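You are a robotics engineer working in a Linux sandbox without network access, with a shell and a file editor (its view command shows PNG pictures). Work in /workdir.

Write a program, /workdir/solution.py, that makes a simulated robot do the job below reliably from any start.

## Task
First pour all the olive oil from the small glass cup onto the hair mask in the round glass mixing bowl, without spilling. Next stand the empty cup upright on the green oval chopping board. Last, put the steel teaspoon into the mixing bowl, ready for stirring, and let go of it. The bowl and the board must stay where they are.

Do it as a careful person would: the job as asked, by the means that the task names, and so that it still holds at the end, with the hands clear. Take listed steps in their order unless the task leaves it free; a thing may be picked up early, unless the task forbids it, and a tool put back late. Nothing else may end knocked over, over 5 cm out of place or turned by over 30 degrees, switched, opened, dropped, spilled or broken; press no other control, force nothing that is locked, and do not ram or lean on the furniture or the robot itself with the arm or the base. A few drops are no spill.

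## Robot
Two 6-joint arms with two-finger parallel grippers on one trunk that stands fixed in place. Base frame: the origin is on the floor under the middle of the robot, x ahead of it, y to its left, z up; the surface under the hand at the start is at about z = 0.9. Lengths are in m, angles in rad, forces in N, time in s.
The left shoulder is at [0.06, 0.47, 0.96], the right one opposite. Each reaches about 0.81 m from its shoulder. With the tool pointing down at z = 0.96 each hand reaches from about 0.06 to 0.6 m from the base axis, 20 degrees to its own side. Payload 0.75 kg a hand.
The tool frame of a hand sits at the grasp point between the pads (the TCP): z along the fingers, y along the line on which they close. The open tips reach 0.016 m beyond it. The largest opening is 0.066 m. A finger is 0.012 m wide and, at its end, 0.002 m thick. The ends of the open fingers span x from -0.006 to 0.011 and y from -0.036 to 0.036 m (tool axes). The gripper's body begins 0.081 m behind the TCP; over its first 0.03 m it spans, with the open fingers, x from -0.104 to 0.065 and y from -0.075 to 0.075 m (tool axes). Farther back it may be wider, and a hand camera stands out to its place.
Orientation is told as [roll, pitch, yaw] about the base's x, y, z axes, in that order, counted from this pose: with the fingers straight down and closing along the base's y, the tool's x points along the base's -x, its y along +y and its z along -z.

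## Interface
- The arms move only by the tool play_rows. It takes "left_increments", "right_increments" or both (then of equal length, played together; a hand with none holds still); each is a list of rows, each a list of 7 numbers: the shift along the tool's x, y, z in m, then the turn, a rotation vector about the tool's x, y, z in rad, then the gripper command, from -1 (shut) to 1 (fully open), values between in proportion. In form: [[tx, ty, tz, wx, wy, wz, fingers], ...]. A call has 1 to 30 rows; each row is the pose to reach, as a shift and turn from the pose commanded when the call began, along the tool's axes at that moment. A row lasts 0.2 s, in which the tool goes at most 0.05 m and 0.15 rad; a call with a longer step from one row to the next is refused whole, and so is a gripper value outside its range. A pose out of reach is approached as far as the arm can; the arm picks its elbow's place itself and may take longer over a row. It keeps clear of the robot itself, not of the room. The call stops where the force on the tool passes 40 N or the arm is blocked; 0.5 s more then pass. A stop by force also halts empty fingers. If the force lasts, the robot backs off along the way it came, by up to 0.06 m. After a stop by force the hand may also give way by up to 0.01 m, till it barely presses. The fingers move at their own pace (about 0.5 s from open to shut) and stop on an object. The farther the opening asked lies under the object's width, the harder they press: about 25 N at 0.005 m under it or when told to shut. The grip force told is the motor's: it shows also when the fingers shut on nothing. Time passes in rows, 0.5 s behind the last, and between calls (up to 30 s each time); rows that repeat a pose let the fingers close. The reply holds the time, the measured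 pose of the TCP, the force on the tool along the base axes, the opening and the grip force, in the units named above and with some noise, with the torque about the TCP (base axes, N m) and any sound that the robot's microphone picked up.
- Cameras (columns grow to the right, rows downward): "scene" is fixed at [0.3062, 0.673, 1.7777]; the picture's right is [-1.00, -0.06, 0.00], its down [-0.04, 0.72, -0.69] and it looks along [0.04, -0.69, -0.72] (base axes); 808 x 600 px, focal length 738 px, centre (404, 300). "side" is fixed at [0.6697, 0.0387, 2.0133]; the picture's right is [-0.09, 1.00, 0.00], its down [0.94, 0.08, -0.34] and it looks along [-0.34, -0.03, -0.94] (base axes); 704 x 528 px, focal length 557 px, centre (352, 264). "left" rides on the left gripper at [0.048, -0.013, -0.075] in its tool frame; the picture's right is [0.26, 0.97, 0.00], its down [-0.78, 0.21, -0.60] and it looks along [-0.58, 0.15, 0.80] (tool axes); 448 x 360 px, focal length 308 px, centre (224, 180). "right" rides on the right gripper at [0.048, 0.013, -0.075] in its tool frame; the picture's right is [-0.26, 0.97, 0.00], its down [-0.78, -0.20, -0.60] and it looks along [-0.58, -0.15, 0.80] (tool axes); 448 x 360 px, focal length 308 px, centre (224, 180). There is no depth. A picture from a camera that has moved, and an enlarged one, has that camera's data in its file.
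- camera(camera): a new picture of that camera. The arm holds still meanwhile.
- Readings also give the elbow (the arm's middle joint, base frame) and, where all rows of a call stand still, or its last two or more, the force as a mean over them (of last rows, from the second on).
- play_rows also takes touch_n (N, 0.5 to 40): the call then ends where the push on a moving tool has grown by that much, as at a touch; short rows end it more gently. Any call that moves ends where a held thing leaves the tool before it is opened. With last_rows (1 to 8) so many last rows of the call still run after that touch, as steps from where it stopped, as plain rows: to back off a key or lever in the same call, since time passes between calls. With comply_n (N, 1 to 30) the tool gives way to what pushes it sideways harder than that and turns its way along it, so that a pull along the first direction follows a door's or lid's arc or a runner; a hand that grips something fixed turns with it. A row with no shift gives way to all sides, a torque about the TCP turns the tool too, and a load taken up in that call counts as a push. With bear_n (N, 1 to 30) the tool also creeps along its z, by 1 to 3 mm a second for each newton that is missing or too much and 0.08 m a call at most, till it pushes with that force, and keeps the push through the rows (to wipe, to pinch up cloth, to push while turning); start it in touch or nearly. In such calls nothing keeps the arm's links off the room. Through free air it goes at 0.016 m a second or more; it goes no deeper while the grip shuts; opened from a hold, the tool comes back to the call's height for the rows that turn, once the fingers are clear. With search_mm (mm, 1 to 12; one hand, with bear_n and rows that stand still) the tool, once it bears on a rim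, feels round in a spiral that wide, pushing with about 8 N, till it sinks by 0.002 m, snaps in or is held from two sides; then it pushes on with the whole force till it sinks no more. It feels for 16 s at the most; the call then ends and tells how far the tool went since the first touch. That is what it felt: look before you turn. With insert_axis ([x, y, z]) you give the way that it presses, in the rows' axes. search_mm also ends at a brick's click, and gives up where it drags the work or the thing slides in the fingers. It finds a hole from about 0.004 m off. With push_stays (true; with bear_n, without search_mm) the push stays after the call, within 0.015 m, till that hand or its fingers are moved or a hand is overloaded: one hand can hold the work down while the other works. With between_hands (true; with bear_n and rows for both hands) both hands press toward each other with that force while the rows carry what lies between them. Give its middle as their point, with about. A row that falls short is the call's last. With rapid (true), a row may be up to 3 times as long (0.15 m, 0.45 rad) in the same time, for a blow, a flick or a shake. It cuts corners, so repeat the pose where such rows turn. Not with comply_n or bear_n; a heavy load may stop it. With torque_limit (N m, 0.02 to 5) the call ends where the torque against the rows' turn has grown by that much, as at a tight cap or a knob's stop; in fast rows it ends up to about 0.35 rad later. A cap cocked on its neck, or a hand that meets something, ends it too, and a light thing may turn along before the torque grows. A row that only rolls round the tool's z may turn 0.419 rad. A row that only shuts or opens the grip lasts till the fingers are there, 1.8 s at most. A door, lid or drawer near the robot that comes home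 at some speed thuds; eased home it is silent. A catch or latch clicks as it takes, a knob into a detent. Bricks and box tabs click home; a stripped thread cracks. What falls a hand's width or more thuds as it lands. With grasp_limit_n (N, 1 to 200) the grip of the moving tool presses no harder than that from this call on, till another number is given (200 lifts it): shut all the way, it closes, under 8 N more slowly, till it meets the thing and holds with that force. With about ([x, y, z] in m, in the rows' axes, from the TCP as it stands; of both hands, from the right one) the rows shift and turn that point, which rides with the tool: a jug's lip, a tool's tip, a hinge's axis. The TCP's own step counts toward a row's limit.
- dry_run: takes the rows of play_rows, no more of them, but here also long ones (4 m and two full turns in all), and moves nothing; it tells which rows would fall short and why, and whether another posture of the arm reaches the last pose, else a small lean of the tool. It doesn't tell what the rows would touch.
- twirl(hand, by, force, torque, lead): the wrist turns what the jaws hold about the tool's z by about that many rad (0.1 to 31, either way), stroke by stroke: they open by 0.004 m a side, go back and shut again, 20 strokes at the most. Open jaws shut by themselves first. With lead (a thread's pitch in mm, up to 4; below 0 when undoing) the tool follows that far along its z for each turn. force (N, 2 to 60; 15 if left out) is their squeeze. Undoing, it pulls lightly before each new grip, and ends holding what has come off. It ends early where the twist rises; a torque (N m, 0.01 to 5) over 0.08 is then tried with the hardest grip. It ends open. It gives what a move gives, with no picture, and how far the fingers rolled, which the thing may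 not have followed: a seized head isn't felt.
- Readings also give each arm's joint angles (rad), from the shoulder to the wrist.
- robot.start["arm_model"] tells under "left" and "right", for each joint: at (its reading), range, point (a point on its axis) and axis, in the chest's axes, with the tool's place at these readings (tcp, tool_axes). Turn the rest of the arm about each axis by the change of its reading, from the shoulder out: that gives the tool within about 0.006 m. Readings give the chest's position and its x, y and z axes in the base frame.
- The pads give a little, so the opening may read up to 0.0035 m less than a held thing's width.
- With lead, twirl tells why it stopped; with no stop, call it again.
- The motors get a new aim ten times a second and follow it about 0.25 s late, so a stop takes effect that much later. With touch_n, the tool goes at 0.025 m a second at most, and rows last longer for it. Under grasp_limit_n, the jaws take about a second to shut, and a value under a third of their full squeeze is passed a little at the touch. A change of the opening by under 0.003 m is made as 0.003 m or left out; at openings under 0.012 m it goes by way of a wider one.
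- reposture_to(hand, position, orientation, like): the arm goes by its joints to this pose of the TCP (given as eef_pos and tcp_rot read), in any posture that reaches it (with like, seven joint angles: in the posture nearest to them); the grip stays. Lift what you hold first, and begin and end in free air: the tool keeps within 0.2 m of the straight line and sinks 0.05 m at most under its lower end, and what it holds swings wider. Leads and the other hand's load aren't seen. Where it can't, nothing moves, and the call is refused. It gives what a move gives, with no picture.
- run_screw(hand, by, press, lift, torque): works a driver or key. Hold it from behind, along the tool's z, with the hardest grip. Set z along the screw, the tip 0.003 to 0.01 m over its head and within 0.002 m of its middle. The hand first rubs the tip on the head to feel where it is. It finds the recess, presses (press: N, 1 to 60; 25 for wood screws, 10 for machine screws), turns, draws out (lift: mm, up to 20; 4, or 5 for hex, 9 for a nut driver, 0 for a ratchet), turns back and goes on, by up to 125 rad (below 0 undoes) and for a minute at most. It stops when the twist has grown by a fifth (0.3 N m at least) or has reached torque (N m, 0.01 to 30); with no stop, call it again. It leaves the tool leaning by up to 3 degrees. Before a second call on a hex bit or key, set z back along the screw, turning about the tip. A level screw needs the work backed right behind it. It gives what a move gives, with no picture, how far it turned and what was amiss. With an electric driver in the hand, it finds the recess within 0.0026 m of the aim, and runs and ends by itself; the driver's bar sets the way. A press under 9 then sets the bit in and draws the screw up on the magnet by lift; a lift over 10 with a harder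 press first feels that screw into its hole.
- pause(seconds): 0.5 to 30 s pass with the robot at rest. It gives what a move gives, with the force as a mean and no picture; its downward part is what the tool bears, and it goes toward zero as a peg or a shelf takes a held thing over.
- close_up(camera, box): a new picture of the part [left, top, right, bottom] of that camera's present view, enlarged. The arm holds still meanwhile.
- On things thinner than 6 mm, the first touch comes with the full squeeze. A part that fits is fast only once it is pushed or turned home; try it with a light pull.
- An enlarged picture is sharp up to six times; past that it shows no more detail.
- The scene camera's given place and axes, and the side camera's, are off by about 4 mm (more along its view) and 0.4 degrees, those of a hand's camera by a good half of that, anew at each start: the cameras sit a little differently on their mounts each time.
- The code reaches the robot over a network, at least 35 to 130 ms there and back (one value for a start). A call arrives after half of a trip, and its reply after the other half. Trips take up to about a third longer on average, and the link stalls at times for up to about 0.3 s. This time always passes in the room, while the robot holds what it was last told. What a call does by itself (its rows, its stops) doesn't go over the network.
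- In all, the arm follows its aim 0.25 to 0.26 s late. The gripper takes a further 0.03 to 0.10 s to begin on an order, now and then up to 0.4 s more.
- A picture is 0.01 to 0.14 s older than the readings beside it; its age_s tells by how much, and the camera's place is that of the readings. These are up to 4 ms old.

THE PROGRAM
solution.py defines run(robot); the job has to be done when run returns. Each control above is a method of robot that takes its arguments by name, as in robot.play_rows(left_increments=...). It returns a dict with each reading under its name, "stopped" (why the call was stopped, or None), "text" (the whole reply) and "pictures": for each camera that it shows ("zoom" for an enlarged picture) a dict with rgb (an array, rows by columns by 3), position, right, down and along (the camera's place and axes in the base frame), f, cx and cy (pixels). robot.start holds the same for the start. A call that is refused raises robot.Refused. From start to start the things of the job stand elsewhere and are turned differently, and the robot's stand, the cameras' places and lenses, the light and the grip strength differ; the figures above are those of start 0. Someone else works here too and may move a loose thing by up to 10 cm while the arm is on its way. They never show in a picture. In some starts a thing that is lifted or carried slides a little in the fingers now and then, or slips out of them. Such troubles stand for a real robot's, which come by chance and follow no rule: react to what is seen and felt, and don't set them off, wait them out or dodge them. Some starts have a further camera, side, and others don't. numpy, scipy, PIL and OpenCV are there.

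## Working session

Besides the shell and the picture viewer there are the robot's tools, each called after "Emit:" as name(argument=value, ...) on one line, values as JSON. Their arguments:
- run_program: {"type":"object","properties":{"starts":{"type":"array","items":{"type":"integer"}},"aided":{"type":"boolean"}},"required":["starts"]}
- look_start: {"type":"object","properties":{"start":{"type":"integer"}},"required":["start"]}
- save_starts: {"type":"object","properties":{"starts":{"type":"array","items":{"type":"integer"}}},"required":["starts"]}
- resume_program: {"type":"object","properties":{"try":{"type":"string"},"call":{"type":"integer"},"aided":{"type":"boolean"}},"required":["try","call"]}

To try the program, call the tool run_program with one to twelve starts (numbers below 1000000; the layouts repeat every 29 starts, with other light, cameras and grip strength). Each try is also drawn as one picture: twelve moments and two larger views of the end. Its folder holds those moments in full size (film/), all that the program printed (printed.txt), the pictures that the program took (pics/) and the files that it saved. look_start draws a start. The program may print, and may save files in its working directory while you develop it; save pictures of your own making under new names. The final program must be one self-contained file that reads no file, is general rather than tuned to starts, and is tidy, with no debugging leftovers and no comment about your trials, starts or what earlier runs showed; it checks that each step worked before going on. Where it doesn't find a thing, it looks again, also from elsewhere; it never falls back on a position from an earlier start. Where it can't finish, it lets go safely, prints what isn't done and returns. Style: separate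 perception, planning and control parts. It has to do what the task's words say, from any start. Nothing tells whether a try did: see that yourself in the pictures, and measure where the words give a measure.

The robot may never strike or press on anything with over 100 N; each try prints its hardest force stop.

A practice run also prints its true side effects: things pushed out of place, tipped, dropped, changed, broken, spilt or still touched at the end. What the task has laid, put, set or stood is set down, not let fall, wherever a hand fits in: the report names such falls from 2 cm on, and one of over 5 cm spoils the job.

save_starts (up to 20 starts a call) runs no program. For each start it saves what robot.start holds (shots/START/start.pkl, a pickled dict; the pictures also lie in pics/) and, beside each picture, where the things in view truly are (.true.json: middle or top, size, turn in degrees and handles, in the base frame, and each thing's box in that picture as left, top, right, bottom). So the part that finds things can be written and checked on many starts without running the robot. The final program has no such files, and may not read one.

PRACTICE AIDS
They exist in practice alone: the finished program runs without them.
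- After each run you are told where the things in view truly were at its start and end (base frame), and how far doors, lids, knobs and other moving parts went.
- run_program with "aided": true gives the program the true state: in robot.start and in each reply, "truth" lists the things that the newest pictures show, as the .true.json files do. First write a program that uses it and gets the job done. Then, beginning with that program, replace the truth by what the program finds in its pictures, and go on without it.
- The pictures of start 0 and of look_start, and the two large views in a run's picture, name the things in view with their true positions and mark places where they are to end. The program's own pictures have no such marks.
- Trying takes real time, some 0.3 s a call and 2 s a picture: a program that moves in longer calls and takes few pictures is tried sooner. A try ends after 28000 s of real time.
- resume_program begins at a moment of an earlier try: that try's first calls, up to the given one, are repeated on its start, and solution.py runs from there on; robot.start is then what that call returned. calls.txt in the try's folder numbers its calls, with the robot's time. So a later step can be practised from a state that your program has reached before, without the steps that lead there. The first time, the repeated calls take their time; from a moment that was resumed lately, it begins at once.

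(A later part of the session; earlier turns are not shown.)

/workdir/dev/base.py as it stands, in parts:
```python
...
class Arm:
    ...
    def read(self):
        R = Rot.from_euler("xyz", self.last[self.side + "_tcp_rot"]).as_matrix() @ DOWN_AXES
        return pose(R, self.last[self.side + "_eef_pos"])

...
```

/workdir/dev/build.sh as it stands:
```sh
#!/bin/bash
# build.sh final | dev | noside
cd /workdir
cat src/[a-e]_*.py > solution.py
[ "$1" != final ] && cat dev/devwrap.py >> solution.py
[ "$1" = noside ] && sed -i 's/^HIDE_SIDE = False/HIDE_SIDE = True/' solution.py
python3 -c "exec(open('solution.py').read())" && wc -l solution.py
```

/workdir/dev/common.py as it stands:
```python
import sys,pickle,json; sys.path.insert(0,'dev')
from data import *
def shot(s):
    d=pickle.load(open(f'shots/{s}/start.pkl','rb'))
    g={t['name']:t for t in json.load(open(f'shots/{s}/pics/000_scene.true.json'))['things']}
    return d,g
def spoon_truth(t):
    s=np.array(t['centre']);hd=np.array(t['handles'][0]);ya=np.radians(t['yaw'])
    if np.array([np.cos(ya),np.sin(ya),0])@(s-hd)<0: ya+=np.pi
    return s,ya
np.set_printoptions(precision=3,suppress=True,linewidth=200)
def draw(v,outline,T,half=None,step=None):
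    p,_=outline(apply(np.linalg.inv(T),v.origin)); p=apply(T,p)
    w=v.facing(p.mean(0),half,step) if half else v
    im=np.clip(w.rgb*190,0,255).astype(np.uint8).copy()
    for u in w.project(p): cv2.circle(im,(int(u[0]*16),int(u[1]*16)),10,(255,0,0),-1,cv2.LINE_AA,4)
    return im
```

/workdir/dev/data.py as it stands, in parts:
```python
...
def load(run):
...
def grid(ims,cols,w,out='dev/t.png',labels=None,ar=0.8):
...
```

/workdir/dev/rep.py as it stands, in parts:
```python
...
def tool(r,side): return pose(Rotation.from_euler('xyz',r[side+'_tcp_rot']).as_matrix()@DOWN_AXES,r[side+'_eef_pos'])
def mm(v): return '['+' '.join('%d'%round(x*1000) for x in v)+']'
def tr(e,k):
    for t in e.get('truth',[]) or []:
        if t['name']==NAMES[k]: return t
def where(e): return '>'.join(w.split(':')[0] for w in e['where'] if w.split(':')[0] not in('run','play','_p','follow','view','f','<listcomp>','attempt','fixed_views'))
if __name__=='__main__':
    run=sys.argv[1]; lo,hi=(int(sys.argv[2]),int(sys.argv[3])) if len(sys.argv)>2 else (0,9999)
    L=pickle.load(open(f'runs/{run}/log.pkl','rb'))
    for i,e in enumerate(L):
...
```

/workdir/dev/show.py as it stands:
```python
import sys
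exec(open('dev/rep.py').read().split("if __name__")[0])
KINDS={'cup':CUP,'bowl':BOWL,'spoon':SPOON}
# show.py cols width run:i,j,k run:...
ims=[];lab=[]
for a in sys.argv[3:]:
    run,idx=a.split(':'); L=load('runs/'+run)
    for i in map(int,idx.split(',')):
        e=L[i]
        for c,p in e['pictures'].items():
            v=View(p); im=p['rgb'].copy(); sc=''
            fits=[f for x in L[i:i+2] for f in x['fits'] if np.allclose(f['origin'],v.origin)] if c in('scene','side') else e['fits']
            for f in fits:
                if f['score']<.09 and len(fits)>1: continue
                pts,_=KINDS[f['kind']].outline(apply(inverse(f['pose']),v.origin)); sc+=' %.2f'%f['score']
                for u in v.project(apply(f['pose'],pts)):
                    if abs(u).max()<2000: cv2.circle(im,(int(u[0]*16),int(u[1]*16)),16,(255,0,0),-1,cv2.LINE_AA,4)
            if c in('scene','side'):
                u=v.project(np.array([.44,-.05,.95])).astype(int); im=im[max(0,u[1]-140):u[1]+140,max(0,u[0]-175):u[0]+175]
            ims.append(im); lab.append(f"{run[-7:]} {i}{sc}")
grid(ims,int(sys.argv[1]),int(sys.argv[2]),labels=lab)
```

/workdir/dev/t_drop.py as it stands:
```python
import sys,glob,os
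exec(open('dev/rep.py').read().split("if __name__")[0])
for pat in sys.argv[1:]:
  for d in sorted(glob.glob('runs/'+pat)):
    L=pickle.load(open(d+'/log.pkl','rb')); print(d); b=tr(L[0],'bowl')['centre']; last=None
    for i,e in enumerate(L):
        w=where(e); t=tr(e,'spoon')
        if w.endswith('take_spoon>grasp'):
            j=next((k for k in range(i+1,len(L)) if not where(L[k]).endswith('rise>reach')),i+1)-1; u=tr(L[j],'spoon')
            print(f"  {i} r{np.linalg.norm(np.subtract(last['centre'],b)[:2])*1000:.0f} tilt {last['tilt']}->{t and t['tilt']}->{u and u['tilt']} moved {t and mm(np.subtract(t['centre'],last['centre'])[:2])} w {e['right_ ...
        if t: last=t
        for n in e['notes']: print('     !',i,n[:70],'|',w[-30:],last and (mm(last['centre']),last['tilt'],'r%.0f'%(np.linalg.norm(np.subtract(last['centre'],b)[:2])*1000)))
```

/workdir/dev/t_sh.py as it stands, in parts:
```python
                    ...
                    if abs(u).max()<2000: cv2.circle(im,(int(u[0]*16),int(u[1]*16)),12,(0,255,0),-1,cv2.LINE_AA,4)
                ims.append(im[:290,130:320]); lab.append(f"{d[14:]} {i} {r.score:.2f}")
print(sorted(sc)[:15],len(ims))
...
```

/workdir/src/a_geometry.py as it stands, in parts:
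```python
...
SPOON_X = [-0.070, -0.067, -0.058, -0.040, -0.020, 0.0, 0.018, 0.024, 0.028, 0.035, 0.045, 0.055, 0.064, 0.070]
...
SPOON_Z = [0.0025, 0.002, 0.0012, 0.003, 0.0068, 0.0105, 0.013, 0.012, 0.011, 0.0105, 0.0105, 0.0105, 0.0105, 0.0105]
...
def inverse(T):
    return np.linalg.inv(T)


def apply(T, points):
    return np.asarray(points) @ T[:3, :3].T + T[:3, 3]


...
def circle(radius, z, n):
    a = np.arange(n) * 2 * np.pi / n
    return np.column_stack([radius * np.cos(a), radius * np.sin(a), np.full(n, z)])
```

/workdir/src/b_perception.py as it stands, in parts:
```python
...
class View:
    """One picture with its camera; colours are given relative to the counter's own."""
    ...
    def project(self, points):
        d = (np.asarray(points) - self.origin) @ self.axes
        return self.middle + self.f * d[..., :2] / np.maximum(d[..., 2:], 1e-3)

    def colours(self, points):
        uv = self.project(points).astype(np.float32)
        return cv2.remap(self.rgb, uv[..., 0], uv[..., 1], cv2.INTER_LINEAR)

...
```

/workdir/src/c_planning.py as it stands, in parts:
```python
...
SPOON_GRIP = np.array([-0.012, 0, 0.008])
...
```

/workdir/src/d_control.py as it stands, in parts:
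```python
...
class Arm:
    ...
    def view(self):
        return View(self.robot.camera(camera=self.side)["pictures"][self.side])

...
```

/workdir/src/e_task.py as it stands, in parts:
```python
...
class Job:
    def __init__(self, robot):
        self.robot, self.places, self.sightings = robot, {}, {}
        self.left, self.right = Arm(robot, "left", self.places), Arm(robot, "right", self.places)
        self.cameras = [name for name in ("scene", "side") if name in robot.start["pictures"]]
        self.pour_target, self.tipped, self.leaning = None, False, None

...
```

Emit:
run_program(starts=[45,46,47,49], aided=true)

```text
start 45: the program ran to its end; ended at 622 s after 396 calls; force stops 0; side effects: teaspoon was dropped, not set down; teaspoon was let fall 9 cm into its place; picture: runs/019_start45/film.png
truly, at the start (base frame, m): small glass cup middle [0.386, 0.151, 0.925], turned -168.0 degrees; glass mixing bowl middle [0.47, 0.0, 0.936], turned -90.0 degrees; green chopping board top [0.485, 0.34, 0.905], turned 0.0 degrees; teaspoon middle [0.455, -0.18, 0.907], turned -142.0 degrees; oval chopping board middle [0.47, 0.338, 0.902], turned 0.0 degrees; probe thermometer middle [0.525, -0.54, 0.907], turned -90.0 degrees; piece of avocado middle [0.571, 0.616, 0.917], turned -150.0 degrees; outer ring knob middle [0.591, -0.642, 0.958], turned to 0.0 degrees (shut 0.0, open 150.0); inner ring knob middle [0.621, -0.344, 0.958], turned to 0.0 degrees (shut 0.0, open 150.0); piece of avocado middle [0.565, 0.663, 0.915], turned -70.0 degrees; piece of avocado middle [0.622, 0.605, 0.917], turned 60.0 degrees; side plate middle [0.6, 0.64, 0.91], turned -90.0 degrees; piece of avocado middle [0.605, 0.645, 0.917], turned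 -15.0 degrees
truly, at the end (base frame, m): small glass cup middle [0.386, 0.151, 0.925], turned -168.0 degrees; glass mixing bowl middle [0.47, 0.0, 0.936], turned -90.0 degrees; green chopping board top [0.485, 0.34, 0.905], turned 0.0 degrees; teaspoon middle [0.424, -0.104, 0.907], turned -146.0 degrees; probe thermometer middle [0.525, -0.54, 0.907], turned -90.0 degrees; oval chopping board middle [0.47, 0.338, 0.902], turned 0.0 degrees; outer ring knob middle [0.591, -0.642, 0.958], turned to 0.0 degrees (shut 0.0, open 150.0); piece of avocado middle [0.571, 0.616, 0.917], turned -150.0 degrees; inner ring knob middle [0.621, -0.344, 0.958], turned to 0.0 degrees (shut 0.0, open 150.0); piece of avocado middle [0.565, 0.663, 0.915], turned -70.0 degrees; piece of avocado middle [0.622, 0.605, 0.917], turned 60.0 degrees; side plate middle [0.6, 0.64, 0.91], turned -90.0 degrees; piece of avocado middle [0.605, 0.645, 0.917], turned -15.0 degrees
truly, parts that move: outer ring knob turns from 0 (shut) to 150 (open) degrees: 0 at the start, 0 to 0 on the way, 0 at the end; inner ring knob turns from 0 (shut) to 150 (open) degrees: 0 at the start, 0 to 0 on the way, 0 at the end; right cupboard door turns from 0 (shut) to 108 (open) degrees: 0 at the start, 0 to 0 on the way, 0 at the end
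trouble at 64 the spoon is not where it was expected
trouble at 144 the fingers did not close on the spoon as they should
trouble at 166 the fingers did not close on the spoon as they should
trouble at 187 the fingers did not close on the spoon as they should
trouble at 212 the fingers did not close on the spoon as they should
trouble at 266 the spoon slipped out of the fingers

start 46: the program ran to its end; ended at 577 s after 409 calls; force stops 0; side effects: teaspoon was dropped, not set down; teaspoon was let fall 9 cm into its place; picture: runs/019_start46/film.png
truly, at the start (base frame, m): small glass cup middle [0.498, 0.165, 0.925], turned -93.0 degrees; glass mixing bowl middle [0.399, -0.012, 0.936], turned -121.0 degrees; green chopping board top [0.485, 0.34, 0.905], turned 0.0 degrees; teaspoon middle [0.348, -0.223, 0.907], turned -169.0 degrees; oval chopping board middle [0.47, 0.338, 0.902], turned 0.0 degrees; probe thermometer middle [0.525, -0.54, 0.907], turned -90.0 degrees; piece of avocado middle [0.571, 0.616, 0.917], turned -150.0 degrees; outer ring knob middle [0.591, -0.642, 0.958], turned to 0.0 degrees (shut 0.0, open 150.0); inner ring knob middle [0.621, -0.344, 0.958], turned to 0.0 degrees (shut 0.0, open 150.0); piece of avocado middle [0.565, 0.663, 0.915], turned -70.0 degrees; piece of avocado middle [0.622, 0.605, 0.917], turned 60.0 degrees; side plate middle [0.6, 0.64, 0.91], turned -90.0 degrees; piece of avocado middle [0.605, 0.645, 0.917], turned -15.0 degrees; piece of avocado middle [0.614, 0.683, 0.919], turned 140.0 degrees
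truly, at the end (base frame, m): small glass cup middle [0.498, 0.165, 0.925], turned -93.0 degrees; glass mixing bowl middle [0.403, -0.001, 0.936], turned -119.0 degrees; green chopping board top [0.485, 0.34, 0.905], turned 0.0 degrees; teaspoon middle [0.358, -0.102, 0.907], turned -34.0 degrees; oval chopping board middle [0.47, 0.338, 0.902], turned 0.0 degrees; probe thermometer middle [0.525, -0.54, 0.907], turned -90.0 degrees; piece of avocado middle [0.571, 0.616, 0.917], turned -150.0 degrees; outer ring knob middle [0.591, -0.642, 0.958], turned to 0.0 degrees (shut 0.0, open 150.0); piece of avocado middle [0.565, 0.663, 0.915], turned -70.0 degrees; inner ring knob middle [0.621, -0.344, 0.958], turned to 0.0 degrees (shut 0.0, open 150.0); piece of avocado middle [0.622, 0.605, 0.917], turned 60.0 degrees; side plate middle [0.6, 0.64, 0.91], turned -90.0 degrees; piece of avocado middle [0.605, 0.645, 0.917], turned -15.0 degrees; piece of avocado middle [0.614, 0.683, 0.919], turned 140.0 degrees
truly, parts that move: outer ring knob turns from 0 (shut) to 150 (open) degrees: 0 at the start, 0 to 0 on the way, 0 at the end; inner ring knob turns from 0 (shut) to 150 (open) degrees: 0 at the start, 0 to 0 on the way, 0 at the end
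trouble at 87 the fingers did not close on the spoon as they should
trouble at 209 the fingers did not close on the spoon as they should
trouble at 240 a pose was out of reach
trouble at 264 the fingers did not close on the spoon as they should
trouble at 292 the fingers did not close on the spoon as they should
trouble at 355 the fingers did not close on the spoon as they should
trouble at 391 no free way to reach the spoon
trouble at 396 no free way to reach the spoon
trouble at 400 no free way to reach the spoon
trouble at 404 no free way to reach the spoon
trouble at 408 no free way to reach the spoon
FAILED 8 no free way to reach the spoon

start 47: the program ran to its end; ended at 671 s after 397 calls; force stops 0; side effects: teaspoon was dropped, not set down; teaspoon was let fall 11 cm into its place; picture: runs/019_start47/film.png
truly, at the start (base frame, m): small glass cup middle [0.415, 0.063, 0.925], turned 4.0 degrees; glass mixing bowl middle [0.355, -0.125, 0.936], turned 154.0 degrees; green chopping board top [0.485, 0.24, 0.905], turned 0.0 degrees; teaspoon middle [0.406, -0.35, 0.907], turned 126.0 degrees; probe thermometer middle [0.525, -0.64, 0.907], turned -90.0 degrees; piece of avocado middle [0.571, 0.516, 0.917], turned -150.0 degrees; piece of avocado middle [0.565, 0.563, 0.915], turned -70.0 degrees; inner ring knob middle [0.621, -0.444, 0.958], turned to 0.0 degrees (shut 0.0, open 150.0); oval chopping board middle [0.47, 0.238, 0.902], turned 0.0 degrees; piece of avocado middle [0.605, 0.545, 0.917], turned -15.0 degrees; side plate middle [0.6, 0.54, 0.91], turned -90.0 degrees; piece of avocado middle [0.622, 0.505, 0.917], turned 60.0 degrees; piece of avocado middle [0.614, 0.583, 0.919], turned 140.0 degrees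; piece of avocado middle [0.646, 0.535, 0.917], turned -80.0 degrees; slice of banana middle [0.554, 0.734, 0.915], turned 63.0 degrees; outer ring knob middle [0.591, -0.742, 0.958], turned to 0.0 degrees (shut 0.0, open 150.0)
truly, at the end (base frame, m): small glass cup middle [0.415, 0.063, 0.925], turned 4.0 degrees; glass mixing bowl middle [0.355, -0.125, 0.936], turned 154.0 degrees; green chopping board top [0.485, 0.24, 0.905], turned 0.0 degrees; teaspoon middle [0.279, -0.26, 0.907], turned -74.0 degrees; probe thermometer middle [0.525, -0.64, 0.907], turned -90.0 degrees; piece of avocado middle [0.571, 0.516, 0.917], turned -150.0 degrees; piece of avocado middle [0.565, 0.563, 0.915], turned -70.0 degrees; inner ring knob middle [0.621, -0.444, 0.958], turned to 0.0 degrees (shut 0.0, open 150.0); oval chopping board middle [0.47, 0.238, 0.902], turned 0.0 degrees; piece of avocado middle [0.605, 0.545, 0.917], turned -15.0 degrees; side plate middle [0.6, 0.54, 0.91], turned -90.0 degrees; piece of avocado middle [0.622, 0.505, 0.917], turned 60.0 degrees; piece of avocado middle [0.614, 0.583, 0.919], turned 140.0 degrees; piece of avocado middle [0.646, 0.535, 0.917], turned -80.0 degrees; slice of banana middle [0.554, 0.734, 0.915], turned 63.0 degrees; outer ring knob middle [0.591, -0.742, 0.958], turned to 0.0 degrees (shut 0.0, open 150.0)
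truly, parts that move: inner ring knob turns from 0 (shut) to 150 (open) degrees: 0 at the start, 0 to 0 on the way, 0 at the end; outer ring knob turns from 0 (shut) to 150 (open) degrees: 0 at the start, 0 to 0 on the way, 0 at the end
trouble at 78 the fingers did not close on the spoon as they should
trouble at 156 the fingers did not close on the spoon as they should
trouble at 203 the spoon does not lie in the fingers as it should
trouble at 251 the spoon slipped out of the fingers
trouble at 304 the fingers did not close on the spoon as they should

start 49: the program ran to its end; ended at 194 s after 110 calls; force stops 0; side effects: teaspoon was dropped, not set down; teaspoon was let fall 10 cm into its place; picture: runs/019_start49/film.png
truly, at the start (base frame, m): small glass cup middle [0.384, 0.153, 0.925], turned -31.0 degrees; glass mixing bowl middle [0.47, 0.0, 0.936], turned -90.0 degrees; green chopping board top [0.485, 0.34, 0.905], turned 0.0 degrees; teaspoon middle [0.393, -0.259, 0.907], turned -31.0 degrees; oval chopping board middle [0.47, 0.338, 0.902], turned 0.0 degrees; probe thermometer middle [0.525, -0.54, 0.907], turned -90.0 degrees; piece of avocado middle [0.571, 0.616, 0.917], turned -150.0 degrees; outer ring knob middle [0.591, -0.642, 0.958], turned to 0.0 degrees (shut 0.0, open 150.0); inner ring knob middle [0.621, -0.344, 0.958], turned to 0.0 degrees (shut 0.0, open 150.0); piece of avocado middle [0.565, 0.663, 0.915], turned -70.0 degrees; piece of avocado middle [0.622, 0.605, 0.917], turned 60.0 degrees; side plate middle [0.6, 0.64, 0.91], turned -90.0 degrees; piece of avocado middle [0.605, 0.645, 0.917], turned -15.0 degrees
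truly, at the end (base frame, m): small glass cup middle [0.384, 0.153, 0.925], turned -31.0 degrees; glass mixing bowl middle [0.47, 0.0, 0.936], turned -90.0 degrees; green chopping board top [0.485, 0.34, 0.905], turned 0.0 degrees; teaspoon middle [0.406, -0.077, 0.908], turned -2.0 degrees; probe thermometer middle [0.525, -0.54, 0.907], turned -90.0 degrees; oval chopping board middle [0.47, 0.338, 0.902], turned 0.0 degrees; outer ring knob middle [0.591, -0.642, 0.958], turned to 0.0 degrees (shut 0.0, open 150.0); piece of avocado middle [0.571, 0.616, 0.917], turned -150.0 degrees; inner ring knob middle [0.621, -0.344, 0.958], turned to 0.0 degrees (shut 0.0, open 150.0); piece of avocado middle [0.565, 0.663, 0.915], turned -70.0 degrees; piece of avocado middle [0.622, 0.605, 0.917], turned 60.0 degrees; side plate middle [0.6, 0.64, 0.91], turned -90.0 degrees; piece of avocado middle [0.605, 0.645, 0.917], turned -15.0 degrees
truly, parts that move: outer ring knob turns from 0 (shut) to 150 (open) degrees: 0 at the start, 0 to 0 on the way, 0 at the end; inner ring knob turns from 0 (shut) to 150 (open) degrees: 0 at the start, 0 to 0 on the way, 0 at the end
trouble at 24 the fingers did not close on the spoon as they should
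trouble at 109 the spoon was not found
FAILED 2 the spoon was not found
```

```bash
cd /workdir && dev/build.sh final; python3 dev/t_drop.py '019_*' | cut -c1-170
```

```text
1071 solution.py
runs/019_start45
  24 r181 tilt 0->6->6 moved [2 -3] w 5.3->5.3
  50 r197 tilt 13->10->10 moved [-3 0] w 5.5->5.3
     ! 64 the spoon is not where it was expected | _run>pick>take_spoon>recheck ('[466 -245 908]', 176, 'r245')
  89 r245 tilt 176->177->165 moved [1 1] w 6.2->6.4
  117 r155 tilt 0->1->1 moved [-1 1] w 5.5->5.5
  144 r145 tilt 0->90->90 moved [2 2] w 2.0->2.0
     ! 144 the fingers did not close on the spoon as they should | _run>pick>take_spoon>grasp ('[442 -140 913]', 90, 'r143')
  166 r152 tilt 13->89->89 moved [-1 -1] w 2.0->2.0
     ! 166 the fingers did not close on the spoon as they should | _run>pick>take_spoon>grasp ('[436 -149 911]', 89, 'r153')
  187 r144 tilt 13->87->87 moved [-1 -4] w 1.8->1.8
     ! 187 the fingers did not close on the spoon as they should | _run>pick>take_spoon>grasp ('[437 -144 913]', 87, 'r148')
  212 r137 tilt 13->84->84 moved [1 1] w 1.7->1.7
     ! 212 the fingers did not close on the spoon as they should | _run>pick>take_spoon>grasp ('[441 -133 912]', 84, 'r136')
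  234 r127 tilt 13->20->22 moved [2 2] w 5.5->5.5
  264 r200 tilt 0->1->18 moved [0 -1] w 5.9->0.0
     ! 266 the spoon slipped out of the fingers | run>pick>take_spoon>rise>reach ('[424 -198 907]', 18, 'r203')
  292 r203 tilt 18->18->18 moved [0 -1] w 5.6->5.6
  331 r248 tilt 18->19->19 moved [5 0] w 5.6->5.5
  362 r186 tilt 13->7->8 moved [3 5] w 5.6->5.6
  388 r182 tilt 13->16->16 moved [-2 -1] w 5.6->5.5
runs/019_start46
  32 r217 tilt 0->4->4 moved [0 1] w 5.3->5.3
  63 r194 tilt 0->1->1 moved [-2 1] w 5.3->5.3
  87 r254 tilt 0->0->0 moved [0 0] w 0.0->0.0
     ! 87 the fingers did not close on the spoon as they should | _run>pick>take_spoon>grasp ('[401 -266 907]', 0, 'r254')
  111 r254 tilt 0->0->1 moved [1 0] w 5.9->5.9
  144 r190 tilt 0->0->0 moved [0 0] w 5.3->5.3
  174 r211 tilt 5->5->5 moved [0 0] w 5.6->5.6
  209 r138 tilt 13->85->85 moved [-1 1] w 1.7->1.7
     ! 209 the fingers did not close on the spoon as they should | _run>pick>take_spoon>grasp ('[387 -149 911]', 85, 'r138')
  232 r129 tilt 13->14->14 moved [0 1] w 5.6->5.6
     ! 240 a pose was out of reach | _run>step_back>rise>reach ('[391 -193 907]', 0, 'r181')
  264 r181 tilt 0->94->94 moved [0 -3] w 1.7->1.7
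     ! 264 the fingers did not close on the spoon as they should | _run>pick>take_spoon>grasp ('[391 -196 913]', 94, 'r184')
  292 r175 tilt 18->94->94 moved [-1 1] w 1.7->1.7
     ! 292 the fingers did not close on the spoon as they should | _run>pick>take_spoon>grasp ('[383 -185 913]', 94, 'r174')
  322 r165 tilt 18->13->13 moved [-1 1] w 5.0->5.0
  355 r118 tilt 176->90->90 moved [3 -9] w 1.7->1.7
     ! 355 the fingers did not close on the spoon as they should | _run>pick>take_spoon>grasp ('[372 -135 912]', 90, 'r126')
  379 r115 tilt 13->19->21 moved [0 2] w 5.3->5.3
     ! 391 no free way to reach the spoon | >pick>take_spoon>sight>look_at ('[358 -102 907]', 5, 'r99')
     ! 396 no free way to reach the spoon | >pick>take_spoon>sight>look_at ('[358 -102 907]', 5, 'r99')
     ! 400 no free way to reach the spoon | >pick>take_spoon>sight>look_at ('[358 -102 907]', 5, 'r99')
     ! 404 no free way to reach the spoon | >pick>take_spoon>sight>look_at ('[358 -102 907]', 5, 'r99')
     ! 408 no free way to reach the spoon | >pick>take_spoon>sight>look_at ('[358 -102 907]', 5, 'r99')
runs/019_start47
  23 r179 tilt 0->5->5 moved [-4 -2] w 8.2->8.2
  53 r158 tilt 176->168->168 moved [7 0] w 5.5->5.5
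  78 r189 tilt 176->94->94 moved [2 1] w 0.0->0.0
     ! 78 the fingers did not close on the spoon as they should | _run>pick>take_spoon>grasp ('[362 -313 917]', 94, 'r188')
  99 r186 tilt 18->16->16 moved [0 0] w 5.5->5.5
  126 r254 tilt 18->1->0 moved [-4 0] w 5.5->5.5
  156 r165 tilt 5->89->89 moved [-2 5] w 0.4->0.4
     ! 156 the fingers did not close on the spoon as they should | _run>pick>take_spoon>grasp ('[353 -285 914]', 89, 'r160')
  183 r167 tilt 13->20->90 moved [-1 3] w 5.5->2.0
     ! 203 the spoon does not lie in the fingers as it should | check_hold>set_back>rise>reach ('[358 -300 907]', 18, 'r175')
  223 r175 tilt 18->19->19 moved [0 0] w 5.5->5.5
  250 r153 tilt 18->4->0 moved [0 -3] w 5.5->0.0
     ! 251 the spoon slipped out of the fingers | run>pick>take_spoon>rise>reach ('[393 -281 907]', 0, 'r161')
  274 r161 tilt 0->8->8 moved [-1 -3] w 5.5->5.5
  304 r192 tilt 18->84->84 moved [-3 8] w 1.6->1.6
     ! 304 the fingers did not close on the spoon as they should | _run>pick>take_spoon>grasp ('[346 -309 913]', 84, 'r184')
  331 r193 tilt 3->6->5 moved [0 2] w 5.5->5.5
  358 r174 tilt 13->0->0 moved [-1 -2] w 5.5->5.5
  388 r239 tilt 13->12->12 moved [0 -3] w 5.5->5.5
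runs/019_start49
  24 r270 tilt 0->83->83 moved [-2 -4] w 1.8->1.8
     ! 24 the fingers did not close on the spoon as they should | _run>pick>take_spoon>grasp ('[391 -263 912]', 83, 'r275')
  49 r268 tilt 18->18->18 moved [0 0] w 5.7->5.7
  73 r153 tilt 176->176->176 moved [0 -1] w 6.0->6.0
     ! 109 the spoon was not found | >pick>take_spoon>sight>look_at ('[406 -77 908]', 176, 'r100')
```

```bash
cd /workdir && cat > dev/t_drop2.py <<'EOF'
import sys,glob,os
exec(open('dev/rep.py').read().split("if __name__")[0])
for pat in sys.argv[1:]:
  for d in sorted(glob.glob('runs/'+pat)):
    L=pickle.load(open(d+'/log.pkl','rb')); last=None
    for i,e in enumerate(L):
        w=where(e); t=tr(e,'spoon')
        if w.endswith('take_spoon>grasp'):
            k=max(j for j in range(i) if where(L[j]).endswith('recheck')); p=L[i-1]
            T0,T1,T2=tool(L[k],'right'),tool(p,'right'),tool(e,'right'); y=T1[:3,1]
            S=inverse(T0)@L[k]['fits'][-1]['pose']; g=apply(S,SPOON_GRIP)
            mv=np.subtract(t['centre'],last['centre'])@y
            print(f"{d[14:]} {i:3d} tilt {last['tilt']:3d}->{t['tilt']:3d} probes {i-k-2} z {T0[2,3]*1000:.0f}->{T1[2,3]*1000:.0f} Fz {p['right_contact_force'][2]:3.0f} seen {mm(g)} sc {L[k]['fits'][-1]['score']:.2f} drift {(T1[:3,3]-T0[:3,3])@y*1000:4.1f} shut {(T2[:3,3]-T1[:3,3])@y*1000:4.1f} spoon {mv*1000:4.1f} roll {np.degrees(y[2]):.0f}",'FLIP' if abs(t['tilt']-90)<20 else '')
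        if t: last=t
EOF
python3 dev/t_drop2.py '019_*'
```

```text
Traceback (most recent call last):
  File "/workdir/dev/t_drop2.py", line 10, in <module>
    T0,T1,T2=tool(L[k],'right'),tool(p,'right'),tool(e,'right'); y=T1[:3,1]
             ~~~~^^^^^^^^^^^^^^
  File "<string>", line 5, in tool
KeyError: 'right_tcp_rot'
```

```bash
cd /workdir && sed -i "s/T0,T1,T2=tool(L\[k\],'right')/T0,T1,T2=tool(L[k-1],'right')/" dev/t_drop2.py && python3 dev/t_drop2.py '019_*'
```

```text
45  24 tilt   0->  6 probes 5 z 926->915 Fz  10 seen [0 0 19] sc 0.17 drift  0.4 shut -5.5 spoon -3.6 roll -0 
45  50 tilt  13-> 10 probes 5 z 928->915 Fz   9 seen [-1 0 22] sc 0.22 drift  0.0 shut  1.7 spoon  3.0 roll -0 
45  89 tilt 176->177 probes 8 z 931->916 Fz  11 seen [0 1 24] sc 0.24 drift  2.8 shut -1.3 spoon  1.2 roll 1 
45 117 tilt   0->  1 probes 6 z 928->915 Fz   8 seen [-1 0 20] sc 0.19 drift  0.3 shut -1.0 spoon  1.4 roll -0 
45 144 tilt   0-> 90 probes 5 z 922->915 Fz   8 seen [0 1 16] sc 0.20 drift  3.1 shut -0.1 spoon  2.8 roll -0 FLIP
45 166 tilt  13-> 89 probes 6 z 927->916 Fz   4 seen [1 1 20] sc 0.23 drift  0.2 shut -0.2 spoon -1.1 roll 0 FLIP
45 187 tilt  13-> 87 probes 5 z 926->915 Fz  12 seen [0 1 20] sc 0.23 drift  0.0 shut -3.2 spoon -4.1 roll 0 FLIP
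45 212 tilt  13-> 84 probes 5 z 921->915 Fz   9 seen [0 0 14] sc 0.23 drift  1.7 shut -0.8 spoon  1.1 roll -0 FLIP
45 234 tilt  13-> 20 probes 5 z 926->915 Fz   6 seen [-3 0 20] sc 0.19 drift  0.2 shut -0.1 spoon  2.8 roll 0 
45 264 tilt   0->  1 probes 8 z 932->916 Fz   8 seen [-1 0 28] sc 0.26 drift -0.6 shut  0.4 spoon  1.0 roll -1 
45 292 tilt  18-> 18 probes 9 z 932->916 Fz   8 seen [-1 0 27] sc 0.28 drift -1.1 shut  0.8 spoon  1.0 roll -1 
45 331 tilt  18-> 19 probes 8 z 921->916 Fz   8 seen [7 4 11] sc 0.17 drift  6.4 shut -0.8 spoon  5.0 roll 1 
45 362 tilt  13->  7 probes 6 z 923->917 Fz   8 seen [3 1 14] sc 0.14 drift  3.7 shut -0.2 spoon  5.8 roll 0 
45 388 tilt  13-> 16 probes 6 z 927->916 Fz   6 seen [2 0 21] sc 0.26 drift  0.3 shut -1.4 spoon -2.2 roll 0 
46  32 tilt   0->  4 probes 8 z 922->916 Fz   7 seen [-3 -3 14] sc 0.19 drift -2.8 shut -0.7 spoon  1.0 roll 0 
46  63 tilt   0->  1 probes 5 z 924->916 Fz   9 seen [0 0 16] sc 0.21 drift  0.5 shut -0.8 spoon  2.2 roll -0 
46  87 tilt   0->  0 probes 3 z 928->926 Fz  -3 seen [0 1 23] sc 0.23 drift  0.3 shut -0.3 spoon  0.0 roll 1 
46 111 tilt   0->  0 probes 9 z 928->916 Fz  11 seen [1 0 23] sc 0.23 drift  0.5 shut -0.9 spoon  0.9 roll 2 
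46 144 tilt   0->  0 probes 6 z 924->916 Fz   5 seen [1 0 16] sc 0.19 drift  0.9 shut -3.0 spoon  0.0 roll -0 
46 174 tilt   5->  5 probes 6 z 928->916 Fz   6 seen [1 1 23] sc 0.24 drift -0.4 shut -0.2 spoon  0.0 roll 0 
46 209 tilt  13-> 85 probes 6 z 925->917 Fz   7 seen [0 -4 17] sc 0.19 drift -5.0 shut -1.1 spoon  1.4 roll -0 FLIP
46 232 tilt  13-> 14 probes 5 z 923->918 Fz  12 seen [0 1 14] sc 0.15 drift  0.8 shut -3.6 spoon  0.8 roll 0 
46 264 tilt   0-> 94 probes 8 z 931->916 Fz   9 seen [-3 -1 27] sc 0.23 drift -0.4 shut  0.7 spoon  2.7 roll -0 FLIP
46 292 tilt  18-> 94 probes 7 z 931->916 Fz  11 seen [0 0 24] sc 0.19 drift -1.6 shut  0.7 spoon -1.4 roll -0 FLIP
46 322 tilt  18-> 13 probes 8 z 931->916 Fz  11 seen [-1 0 24] sc 0.14 drift  0.4 shut  2.3 spoon -1.4 roll 1 
46 355 tilt 176-> 90 probes 5 z 926->919 Fz   6 seen [-5 1 20] sc 0.20 drift -1.5 shut -1.9 spoon -9.0 roll 0 FLIP
46 379 tilt  13-> 19 probes 4 z 924->919 Fz  15 seen [-2 1 17] sc 0.15 drift  1.1 shut -1.2 spoon  1.7 roll 0 
47  23 tilt   0->  5 probes 5 z 923->916 Fz   8 seen [8 1 15] sc 0.15 drift  0.3 shut -0.6 spoon -4.4 roll 0 
47  53 tilt 176->168 probes 5 z 922->916 Fz   7 seen [-3 0 13] sc 0.20 drift -3.7 shut  0.4 spoon -7.0 roll 0 
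47  78 tilt 176-> 94 probes 5 z 925->916 Fz  13 seen [0 -1 18] sc 0.20 drift -0.9 shut  0.9 spoon -2.1 roll -0 FLIP
47  99 tilt  18-> 16 probes 5 z 927->916 Fz  14 seen [2 1 20] sc 0.23 drift  0.5 shut  1.8 spoon  0.0 roll -0 
47 126 tilt  18->  1 probes 5 z 927->916 Fz  14 seen [0 0 19] sc 0.18 drift  1.1 shut -2.3 spoon -4.0 roll 0 
47 156 tilt   5-> 89 probes 5 z 927->916 Fz  12 seen [2 1 19] sc 0.19 drift  0.5 shut -1.9 spoon -5.4 roll -0 FLIP
47 183 tilt  13-> 20 probes 5 z 926->916 Fz   8 seen [1 0 19] sc 0.19 drift  0.0 shut -0.5 spoon -3.1 roll 0 
47 223 tilt  18-> 19 probes 5 z 925->916 Fz  11 seen [-1 -1 16] sc 0.28 drift -0.3 shut  0.7 spoon  0.0 roll -0 
47 250 tilt  18->  4 probes 5 z 925->916 Fz  11 seen [-1 0 17] sc 0.20 drift  0.7 shut  0.1 spoon -2.9 roll -0 
47 274 tilt   0->  8 probes 5 z 926->916 Fz  12 seen [0 1 20] sc 0.20 drift -0.1 shut -0.7 spoon -3.2 roll 0 
47 304 tilt  18-> 84 probes 6 z 927->916 Fz  10 seen [-1 1 19] sc 0.16 drift  0.5 shut -1.5 spoon -8.0 roll 0 FLIP
47 331 tilt   3->  6 probes 5 z 925->916 Fz  11 seen [-2 -1 17] sc 0.19 drift  0.6 shut -1.4 spoon -1.9 roll 0 
47 358 tilt  13->  0 probes 5 z 925->916 Fz  13 seen [-2 0 17] sc 0.18 drift -0.7 shut  1.9 spoon  2.2 roll 0 
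47 388 tilt  13-> 12 probes 5 z 926->916 Fz   9 seen [-1 0 19] sc 0.17 drift -0.9 shut  0.3 spoon -2.9 roll 0 
49  24 tilt   0-> 83 probes 6 z 928->915 Fz  13 seen [0 0 20] sc 0.20 drift  0.4 shut  2.6 spoon  4.4 roll -1 FLIP
49  49 tilt  18-> 18 probes 8 z 930->916 Fz   7 seen [0 0 26] sc 0.25 drift -1.2 shut  0.5 spoon  0.0 roll -1 
49  73 tilt 176->176 probes 4 z 928->923 Fz  -3 seen [-1 0 18] sc 0.19 drift  0.5 shut  0.4 spoon  0.9 roll -0 
```

```bash
cd /workdir && python3 dev/rep.py 019_start46 74 87 | cut -c1-130; python3 dev/rep.py 019_start49 62 73 | cut -c1-130; python3 dev/rep.py 019_start45 318 331 | cut -c1-130;  python3 dev/rep.py 019_start46 236 241 | cut -c1-130; python3 dev/show.py 4 480 019_start49:82,84,88 019_start46:391
```

```text
74 ck>take_spoon>sight>look_at>travel  t103 [319 -316 1038] lag[-2 0 3] w66.0 Fz6 | [401 -266 907] tilt 0 z[900 914]
75 _run>pick>take_spoon>sight>look_at right {spoon 0.25 0.97 [417 -257 879] d[17 16 -21] r[0 2 2]} {spoon 0.12 0.46 [395 -182 892]
76 _run>pick>take_spoon>travel  t108 [400 -225 1025] lag[1 2 1] w66.0 Fz-6 | [401 -266 907] tilt 0 z[900 914]
77 _run>pick>take_spoon>recheck right {spoon 0.20 0.99 [409 -268 900] d[-8 -11 0] r[-2 -3 -3]}
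78 _run>pick>take_spoon  t110 [417 -275 978] lag[-3 -2 9] w32.0 Fz2 | [401 -266 907] tilt 0 z[900 914]
79 _run>pick>take_spoon>reach  t112 [413 -279 946] lag[-1 -1 9] w32.0 Fz1 | [401 -266 907] tilt 0 z[900 914]
80 _run>pick>take_spoon>recheck right {spoon 0.20 0.69 [405 -273 896] d[-4 -5 -4] r[ 2 -1  1]}
81 _run>pick>take_spoon>reach  t114 [409 -285 928] lag[0 0 8] w32.0 Fz1 | [401 -266 907] tilt 0 z[900 914]
82 _run>pick>take_spoon>recheck right {spoon 0.23 0.65 [405 -273 896] d[-1 0 -4] r[2 0 0]}
83 _run>pick>take_spoon>touch_down  t115 [409 -285 927] lag[0 0 8] w32.0 Fz1 | [401 -266 907] tilt 0 z[900 914]
84 _run>pick>take_spoon>touch_down  t116 [409 -285 926] lag[0 0 5] w32.0 Fz2 | [401 -266 907] tilt 0 z[900 914]
85 _run>pick>take_spoon>touch_down  t117 [410 -284 926] lag[-1 -1 2] w32.0 Fz2 | [401 -266 907] tilt 0 z[900 914]
86 _run>pick>take_spoon>touch_down  t118 [409 -285 926] lag[-1 0 8] w32.0 Fz-3 | [401 -266 907] tilt 0 z[900 914]
87 _run>pick>take_spoon>grasp  t119 [409 -285 926] lag[0 0 8] w0.0 Fz0 | [401 -266 907] tilt 0 z[900 914] the fingers did not clos
62 _run>pick>take_spoon>recheck right {spoon 0.15 1.00 [420 -142 898] d[3 -4 -2] r[-1  1 -1]}
63 _run>pick>take_spoon  t112 [410 -146 973] lag[-3 0 15] w31.7 Fz3 | [419 -144 908] tilt 176 z[897 919]
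64 _run>pick>take_spoon>reach  t114 [405 -146 947] lag[-2 -1 13] w31.7 Fz2 | [419 -144 908] tilt 176 z[897 919]
65 _run>pick>take_spoon>recheck right {spoon 0.20 0.68 [416 -144 902] d[-4 -2 2] r[0 1 5]}
66 _run>pick>take_spoon>reach  t116 [401 -150 928] lag[0 -1 11] w31.7 Fz2 | [419 -144 908] tilt 176 z[897 919]
67 _run>pick>take_spoon>recheck right {spoon 0.19 0.63 [414 -144 901] d[-2 0 1] r[-1  0 -1]}
68 _run>pick>take_spoon>touch_down  t118 [401 -150 928] lag[0 -1 11] w31.7 Fz0 | [419 -144 908] tilt 176 z[897 919]
69 _run>pick>take_spoon>touch_down  t119 [401 -150 926] lag[-1 -1 9] w31.7 Fz2 | [419 -144 908] tilt 176 z[897 919]
70 _run>pick>take_spoon>touch_down  t120 [401 -150 924] lag[0 0 8] w31.7 Fz2 | [419 -144 908] tilt 176 z[897 919]
71 _run>pick>take_spoon>touch_down  t121 [402 -149 923] lag[-1 -1 5] w31.7 Fz3 | [419 -144 908] tilt 176 z[897 919]
72 _run>pick>take_spoon>touch_down  t122 [401 -150 923] lag[0 0 10] w31.7 Fz-3 | [419 -144 908] tilt 176 z[897 919]
73 _run>pick>take_spoon>grasp  t123 [400 -151 923] lag[1 1 10] w6.0 Fz0 | [419 -145 908] tilt 176 z[897 919]
318 _run>pick>take_spoon>sidestep  t505 [430 -262 924] lag[-3 -1 -3] w31.6 Fz3 | [426 -244 907] tilt 18 z[896 919]
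319 _run>pick>take_spoon>sidestep  t506 [427 -262 921] lag[-2 -1 0] w31.6 Fz3 | [426 -244 907] tilt 18 z[896 919]
320 _run>pick>take_spoon>sidestep  t507 [427 -262 921] lag[-1 -1 0] w31.6 Fz0 | [426 -244 907] tilt 18 z[896 919]
321 _run>pick>take_spoon>recheck right {spoon 0.17 0.60 [432 -244 902] d[4 5 2] r[-1  0 -4]}
322 _run>pick>take_spoon>sidestep  t508 [429 -262 923] lag[1 -1 -2] w31.6 Fz-3 | [426 -244 907] tilt 18 z[896 919]
323 _run>pick>take_spoon>sidestep  t509 [431 -262 925] lag[1 -2 -3] w31.6 Fz-2 | [426 -244 907] tilt 18 z[896 919]
324 _run>pick>take_spoon>touch_down  t510 [431 -262 925] lag[0 -2 -4] w31.6 Fz-1 | [426 -244 907] tilt 18 z[896 919]
325 _run>pick>take_spoon>touch_down  t511 [432 -261 924] lag[-1 -2 -6] w31.6 Fz4 | [426 -244 907] tilt 18 z[896 919]
326 _run>pick>take_spoon>touch_down  t512 [432 -261 922] lag[-1 -2 -7] w31.6 Fz6 | [426 -244 907] tilt 18 z[896 919]
327 _run>pick>take_spoon>touch_down  t513 [433 -261 918] lag[-1 -2 -7] w31.6 Fz6 | [426 -244 907] tilt 18 z[896 919]
328 _run>pick>take_spoon>touch_down  t514 [433 -262 916] lag[-1 -2 -9] w31.7 Fz10 | [426 -244 907] tilt 18 z[896 919]
329 _run>pick>take_spoon>touch_down  t514 [433 -262 916] lag[-2 -2 -12] w32.4 Fz17 | [426 -244 907] tilt 18 z[896 919]
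330 _run>pick>take_spoon>touch_down  t515 [433 -262 916] lag[-2 -2 -7] w32.2 Fz8 | [426 -244 907] tilt 18 z[896 919]
331 _run>pick>take_spoon>grasp  t517 [432 -261 915] lag[-1 -2 -7] w5.6 Fz6 | [431 -244 907] tilt 19 z[895 919]
236 _run>carry 
237 _run>carry  t323 [401 -200 1036] lag[0 1 1] w5.6 Fz-9 | [411 -197 1025] tilt 11 z[1009 1042]
238 _run>release  t324 [401 -200 1036] lag[0 1 1] w11.6 Fz-5 | [391 -193 907] tilt 0 z[900 914]
239 _run>step_back>release  t326 [401 -200 1036] lag[-1 0 1] w31.4 Fz2 | [391 -193 907] tilt 0 z[900 914]
240 _run>step_back>rise>reach  t328 [388 -210 1075] lag[0 0 0] w31.4 Fz-7 | [391 -193 907] tilt 0 z[900 914] a pose was out of rea
241 _run>pick>survey scene
```

```bash
cd /workdir && cat > dev/t_aside.py <<'EOF'
import sys,glob,os
exec(open('dev/rep.py').read().split("if __name__")[0])
def across(view, frame, xs, zs, ys):
    pts=np.stack(np.broadcast_arrays(np.asarray(xs)[:,None],ys[None,:],np.asarray(zs)[:,None]),-1)
    return np.gradient(np.sqrt(view.colours(apply(frame,pts))).mean(-1),axis=1)
def fingers(view,T,w):
    ys=np.arange(-.005,.005,.0001); zs=np.linspace(-.01,.008,12); out=[]
    for s,x in ((-1,-.005),(1,-.005)):
        g=across(view,T,np.full(12,x),zs,s*w/2+ys).mean(0)
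        out.append(ys[np.argmax(-s*g)])
    return out
def handle(view,S):
    xs=np.linspace(-.028,.008,30); ys=np.arange(-.01,.01,.0002)
    g=across(view,S,xs,np.interp(xs,SPOON_X,SPOON_Z),ys)
    e=(g**2).mean(0); k=np.ones(33)
    e=np.convolve(e,k,'same')
    top=e>0.9*e.max()
    return (ys*top).sum()/top.sum()
ims=[];lab=[]
for pat in sys.argv[1:]:
  for d in sorted(glob.glob('runs/'+pat)):
    if not os.path.exists(d+'/log.pkl'): continue
    L=load(d); last=None
    for i,e in enumerate(L):
        w=where(e); t=tr(e,'spoon')
        if w.endswith('take_spoon>grasp') and t:
            k=max(j for j in range(i) if where(L[j]).endswith('recheck'))
            T0,T2=tool(L[k-1],'right'),tool(e,'right'); y=T0[:3,1]; v=View(L[k]['pictures']['right']); S=L[k]['fits'][-1]['pose']
            f=fingers(v,T0,L[k-1]['right_grip_width']); h=handle(v,S)
            old=apply(inverse(T0)@S,SPOON_GRIP)[1]; new=apply(inverse(T0)@S,SPOON_GRIP+[0,h,0])[1]
            true=(T2[:3,3]-T0[:3,3])@y-np.subtract(t['centre'],last['centre'])@y
            print(f"{d[5:]} {i:3d} tilt {last['tilt']:3d}->{t['tilt']:3d} fingers {f[0]*1000:4.1f} {f[1]*1000:4.1f} old {old*1000:4.1f} new {new*1000:4.1f} corr {(new-np.mean(f))*1000:4.1f} true {true*1000:4.1f}")
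            im=L[k]['pictures']['right']['rgb'].copy()
            for p,c in ((apply(S,SPOON_GRIP),(255,0,0)),(apply(S,SPOON_GRIP+[0,h,0]),(0,255,0)),*[(apply(T0,[-.005,s*L[k-1]['right_grip_width']/2+ff,z]),(0,255,255)) for s,ff in zip((-1,1),f) for z in (-.01,.008)]):
                u=v.project(p); cv2.circle(im,(int(u[0]*16),int(u[1]*16)),32,c,-1,cv2.LINE_AA,4)
            ims.append(im[40:230,130:320]); lab.append(f"{d[14:]} {i}")
        if t: last=t
grid(ims[:44],11,180,labels=lab[:44],ar=1)
EOF
python3 dev/t_aside.py '019_*' > dev/o1.txt; awk '{print}' dev/o1.txt | cut -c10- | awk 'NR%2==1'
```

```text
45  24 tilt   0->  6 fingers  0.8  2.9 old  0.4 new  0.8 corr -1.0 true -1.5
45  89 tilt 176->177 fingers  0.2  2.0 old  0.8 new  1.4 corr  0.3 true  0.6
45 144 tilt   0-> 90 fingers  0.4  2.6 old  0.9 new  1.0 corr -0.5 true  0.4
45 187 tilt  13-> 87 fingers  0.1  2.1 old  1.0 new  1.0 corr -0.1 true  1.0
45 234 tilt  13-> 20 fingers  0.3  2.1 old  0.0 new  0.1 corr -1.1 true -2.7
45 292 tilt  18-> 18 fingers  0.7  2.2 old  0.4 new  0.3 corr -1.2 true -1.5
45 362 tilt  13->  7 fingers  0.2  2.2 old  1.2 new -2.1 corr -3.3 true -2.3
46  32 tilt   0->  4 fingers  0.9  3.6 old -2.6 new -2.1 corr -4.4 true -4.5
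46  87 tilt   0->  0 fingers  0.5  3.2 old  0.9 new  0.3 corr -1.5 true  0.0
46 144 tilt   0->  0 fingers  0.9  3.4 old  0.2 new  0.4 corr -1.8 true -2.1
46 209 tilt  13-> 85 fingers  0.8  3.2 old -4.4 new -4.3 corr -6.3 true -7.5
46 264 tilt   0-> 94 fingers  0.5  3.1 old -0.7 new  0.4 corr -1.4 true -2.5
46 322 tilt  18-> 13 fingers  1.1  3.3 old -0.0 new  5.2 corr  3.0 true  4.2
46 379 tilt  13-> 19 fingers  1.3  3.5 old  0.7 new -3.5 corr -5.9 true -1.8
47  53 tilt 176->168 fingers -2.5  0.8 old  0.1 new -0.4 corr  0.5 true  3.7
47  99 tilt  18-> 16 fingers -2.5  1.2 old  0.7 new  1.0 corr  1.6 true  2.3
47 156 tilt   5-> 89 fingers -3.5 -0.4 old  0.6 new  4.6 corr  6.6 true  4.0
47 223 tilt  18-> 19 fingers -3.0 -0.9 old -1.1 new -1.0 corr  1.0 true  0.4
47 274 tilt   0->  8 fingers -2.3 -0.3 old  0.9 new  1.2 corr  2.5 true  2.4
47 331 tilt   3->  6 fingers -3.8  0.6 old -0.9 new  0.5 corr  2.1 true  1.2
47 388 tilt  13-> 12 fingers -2.4 -0.2 old  0.1 new  0.2 corr  1.5 true  2.3
49  49 tilt  18-> 18 fingers  1.6  2.5 old  0.4 new  0.3 corr -1.7 true -0.7
```

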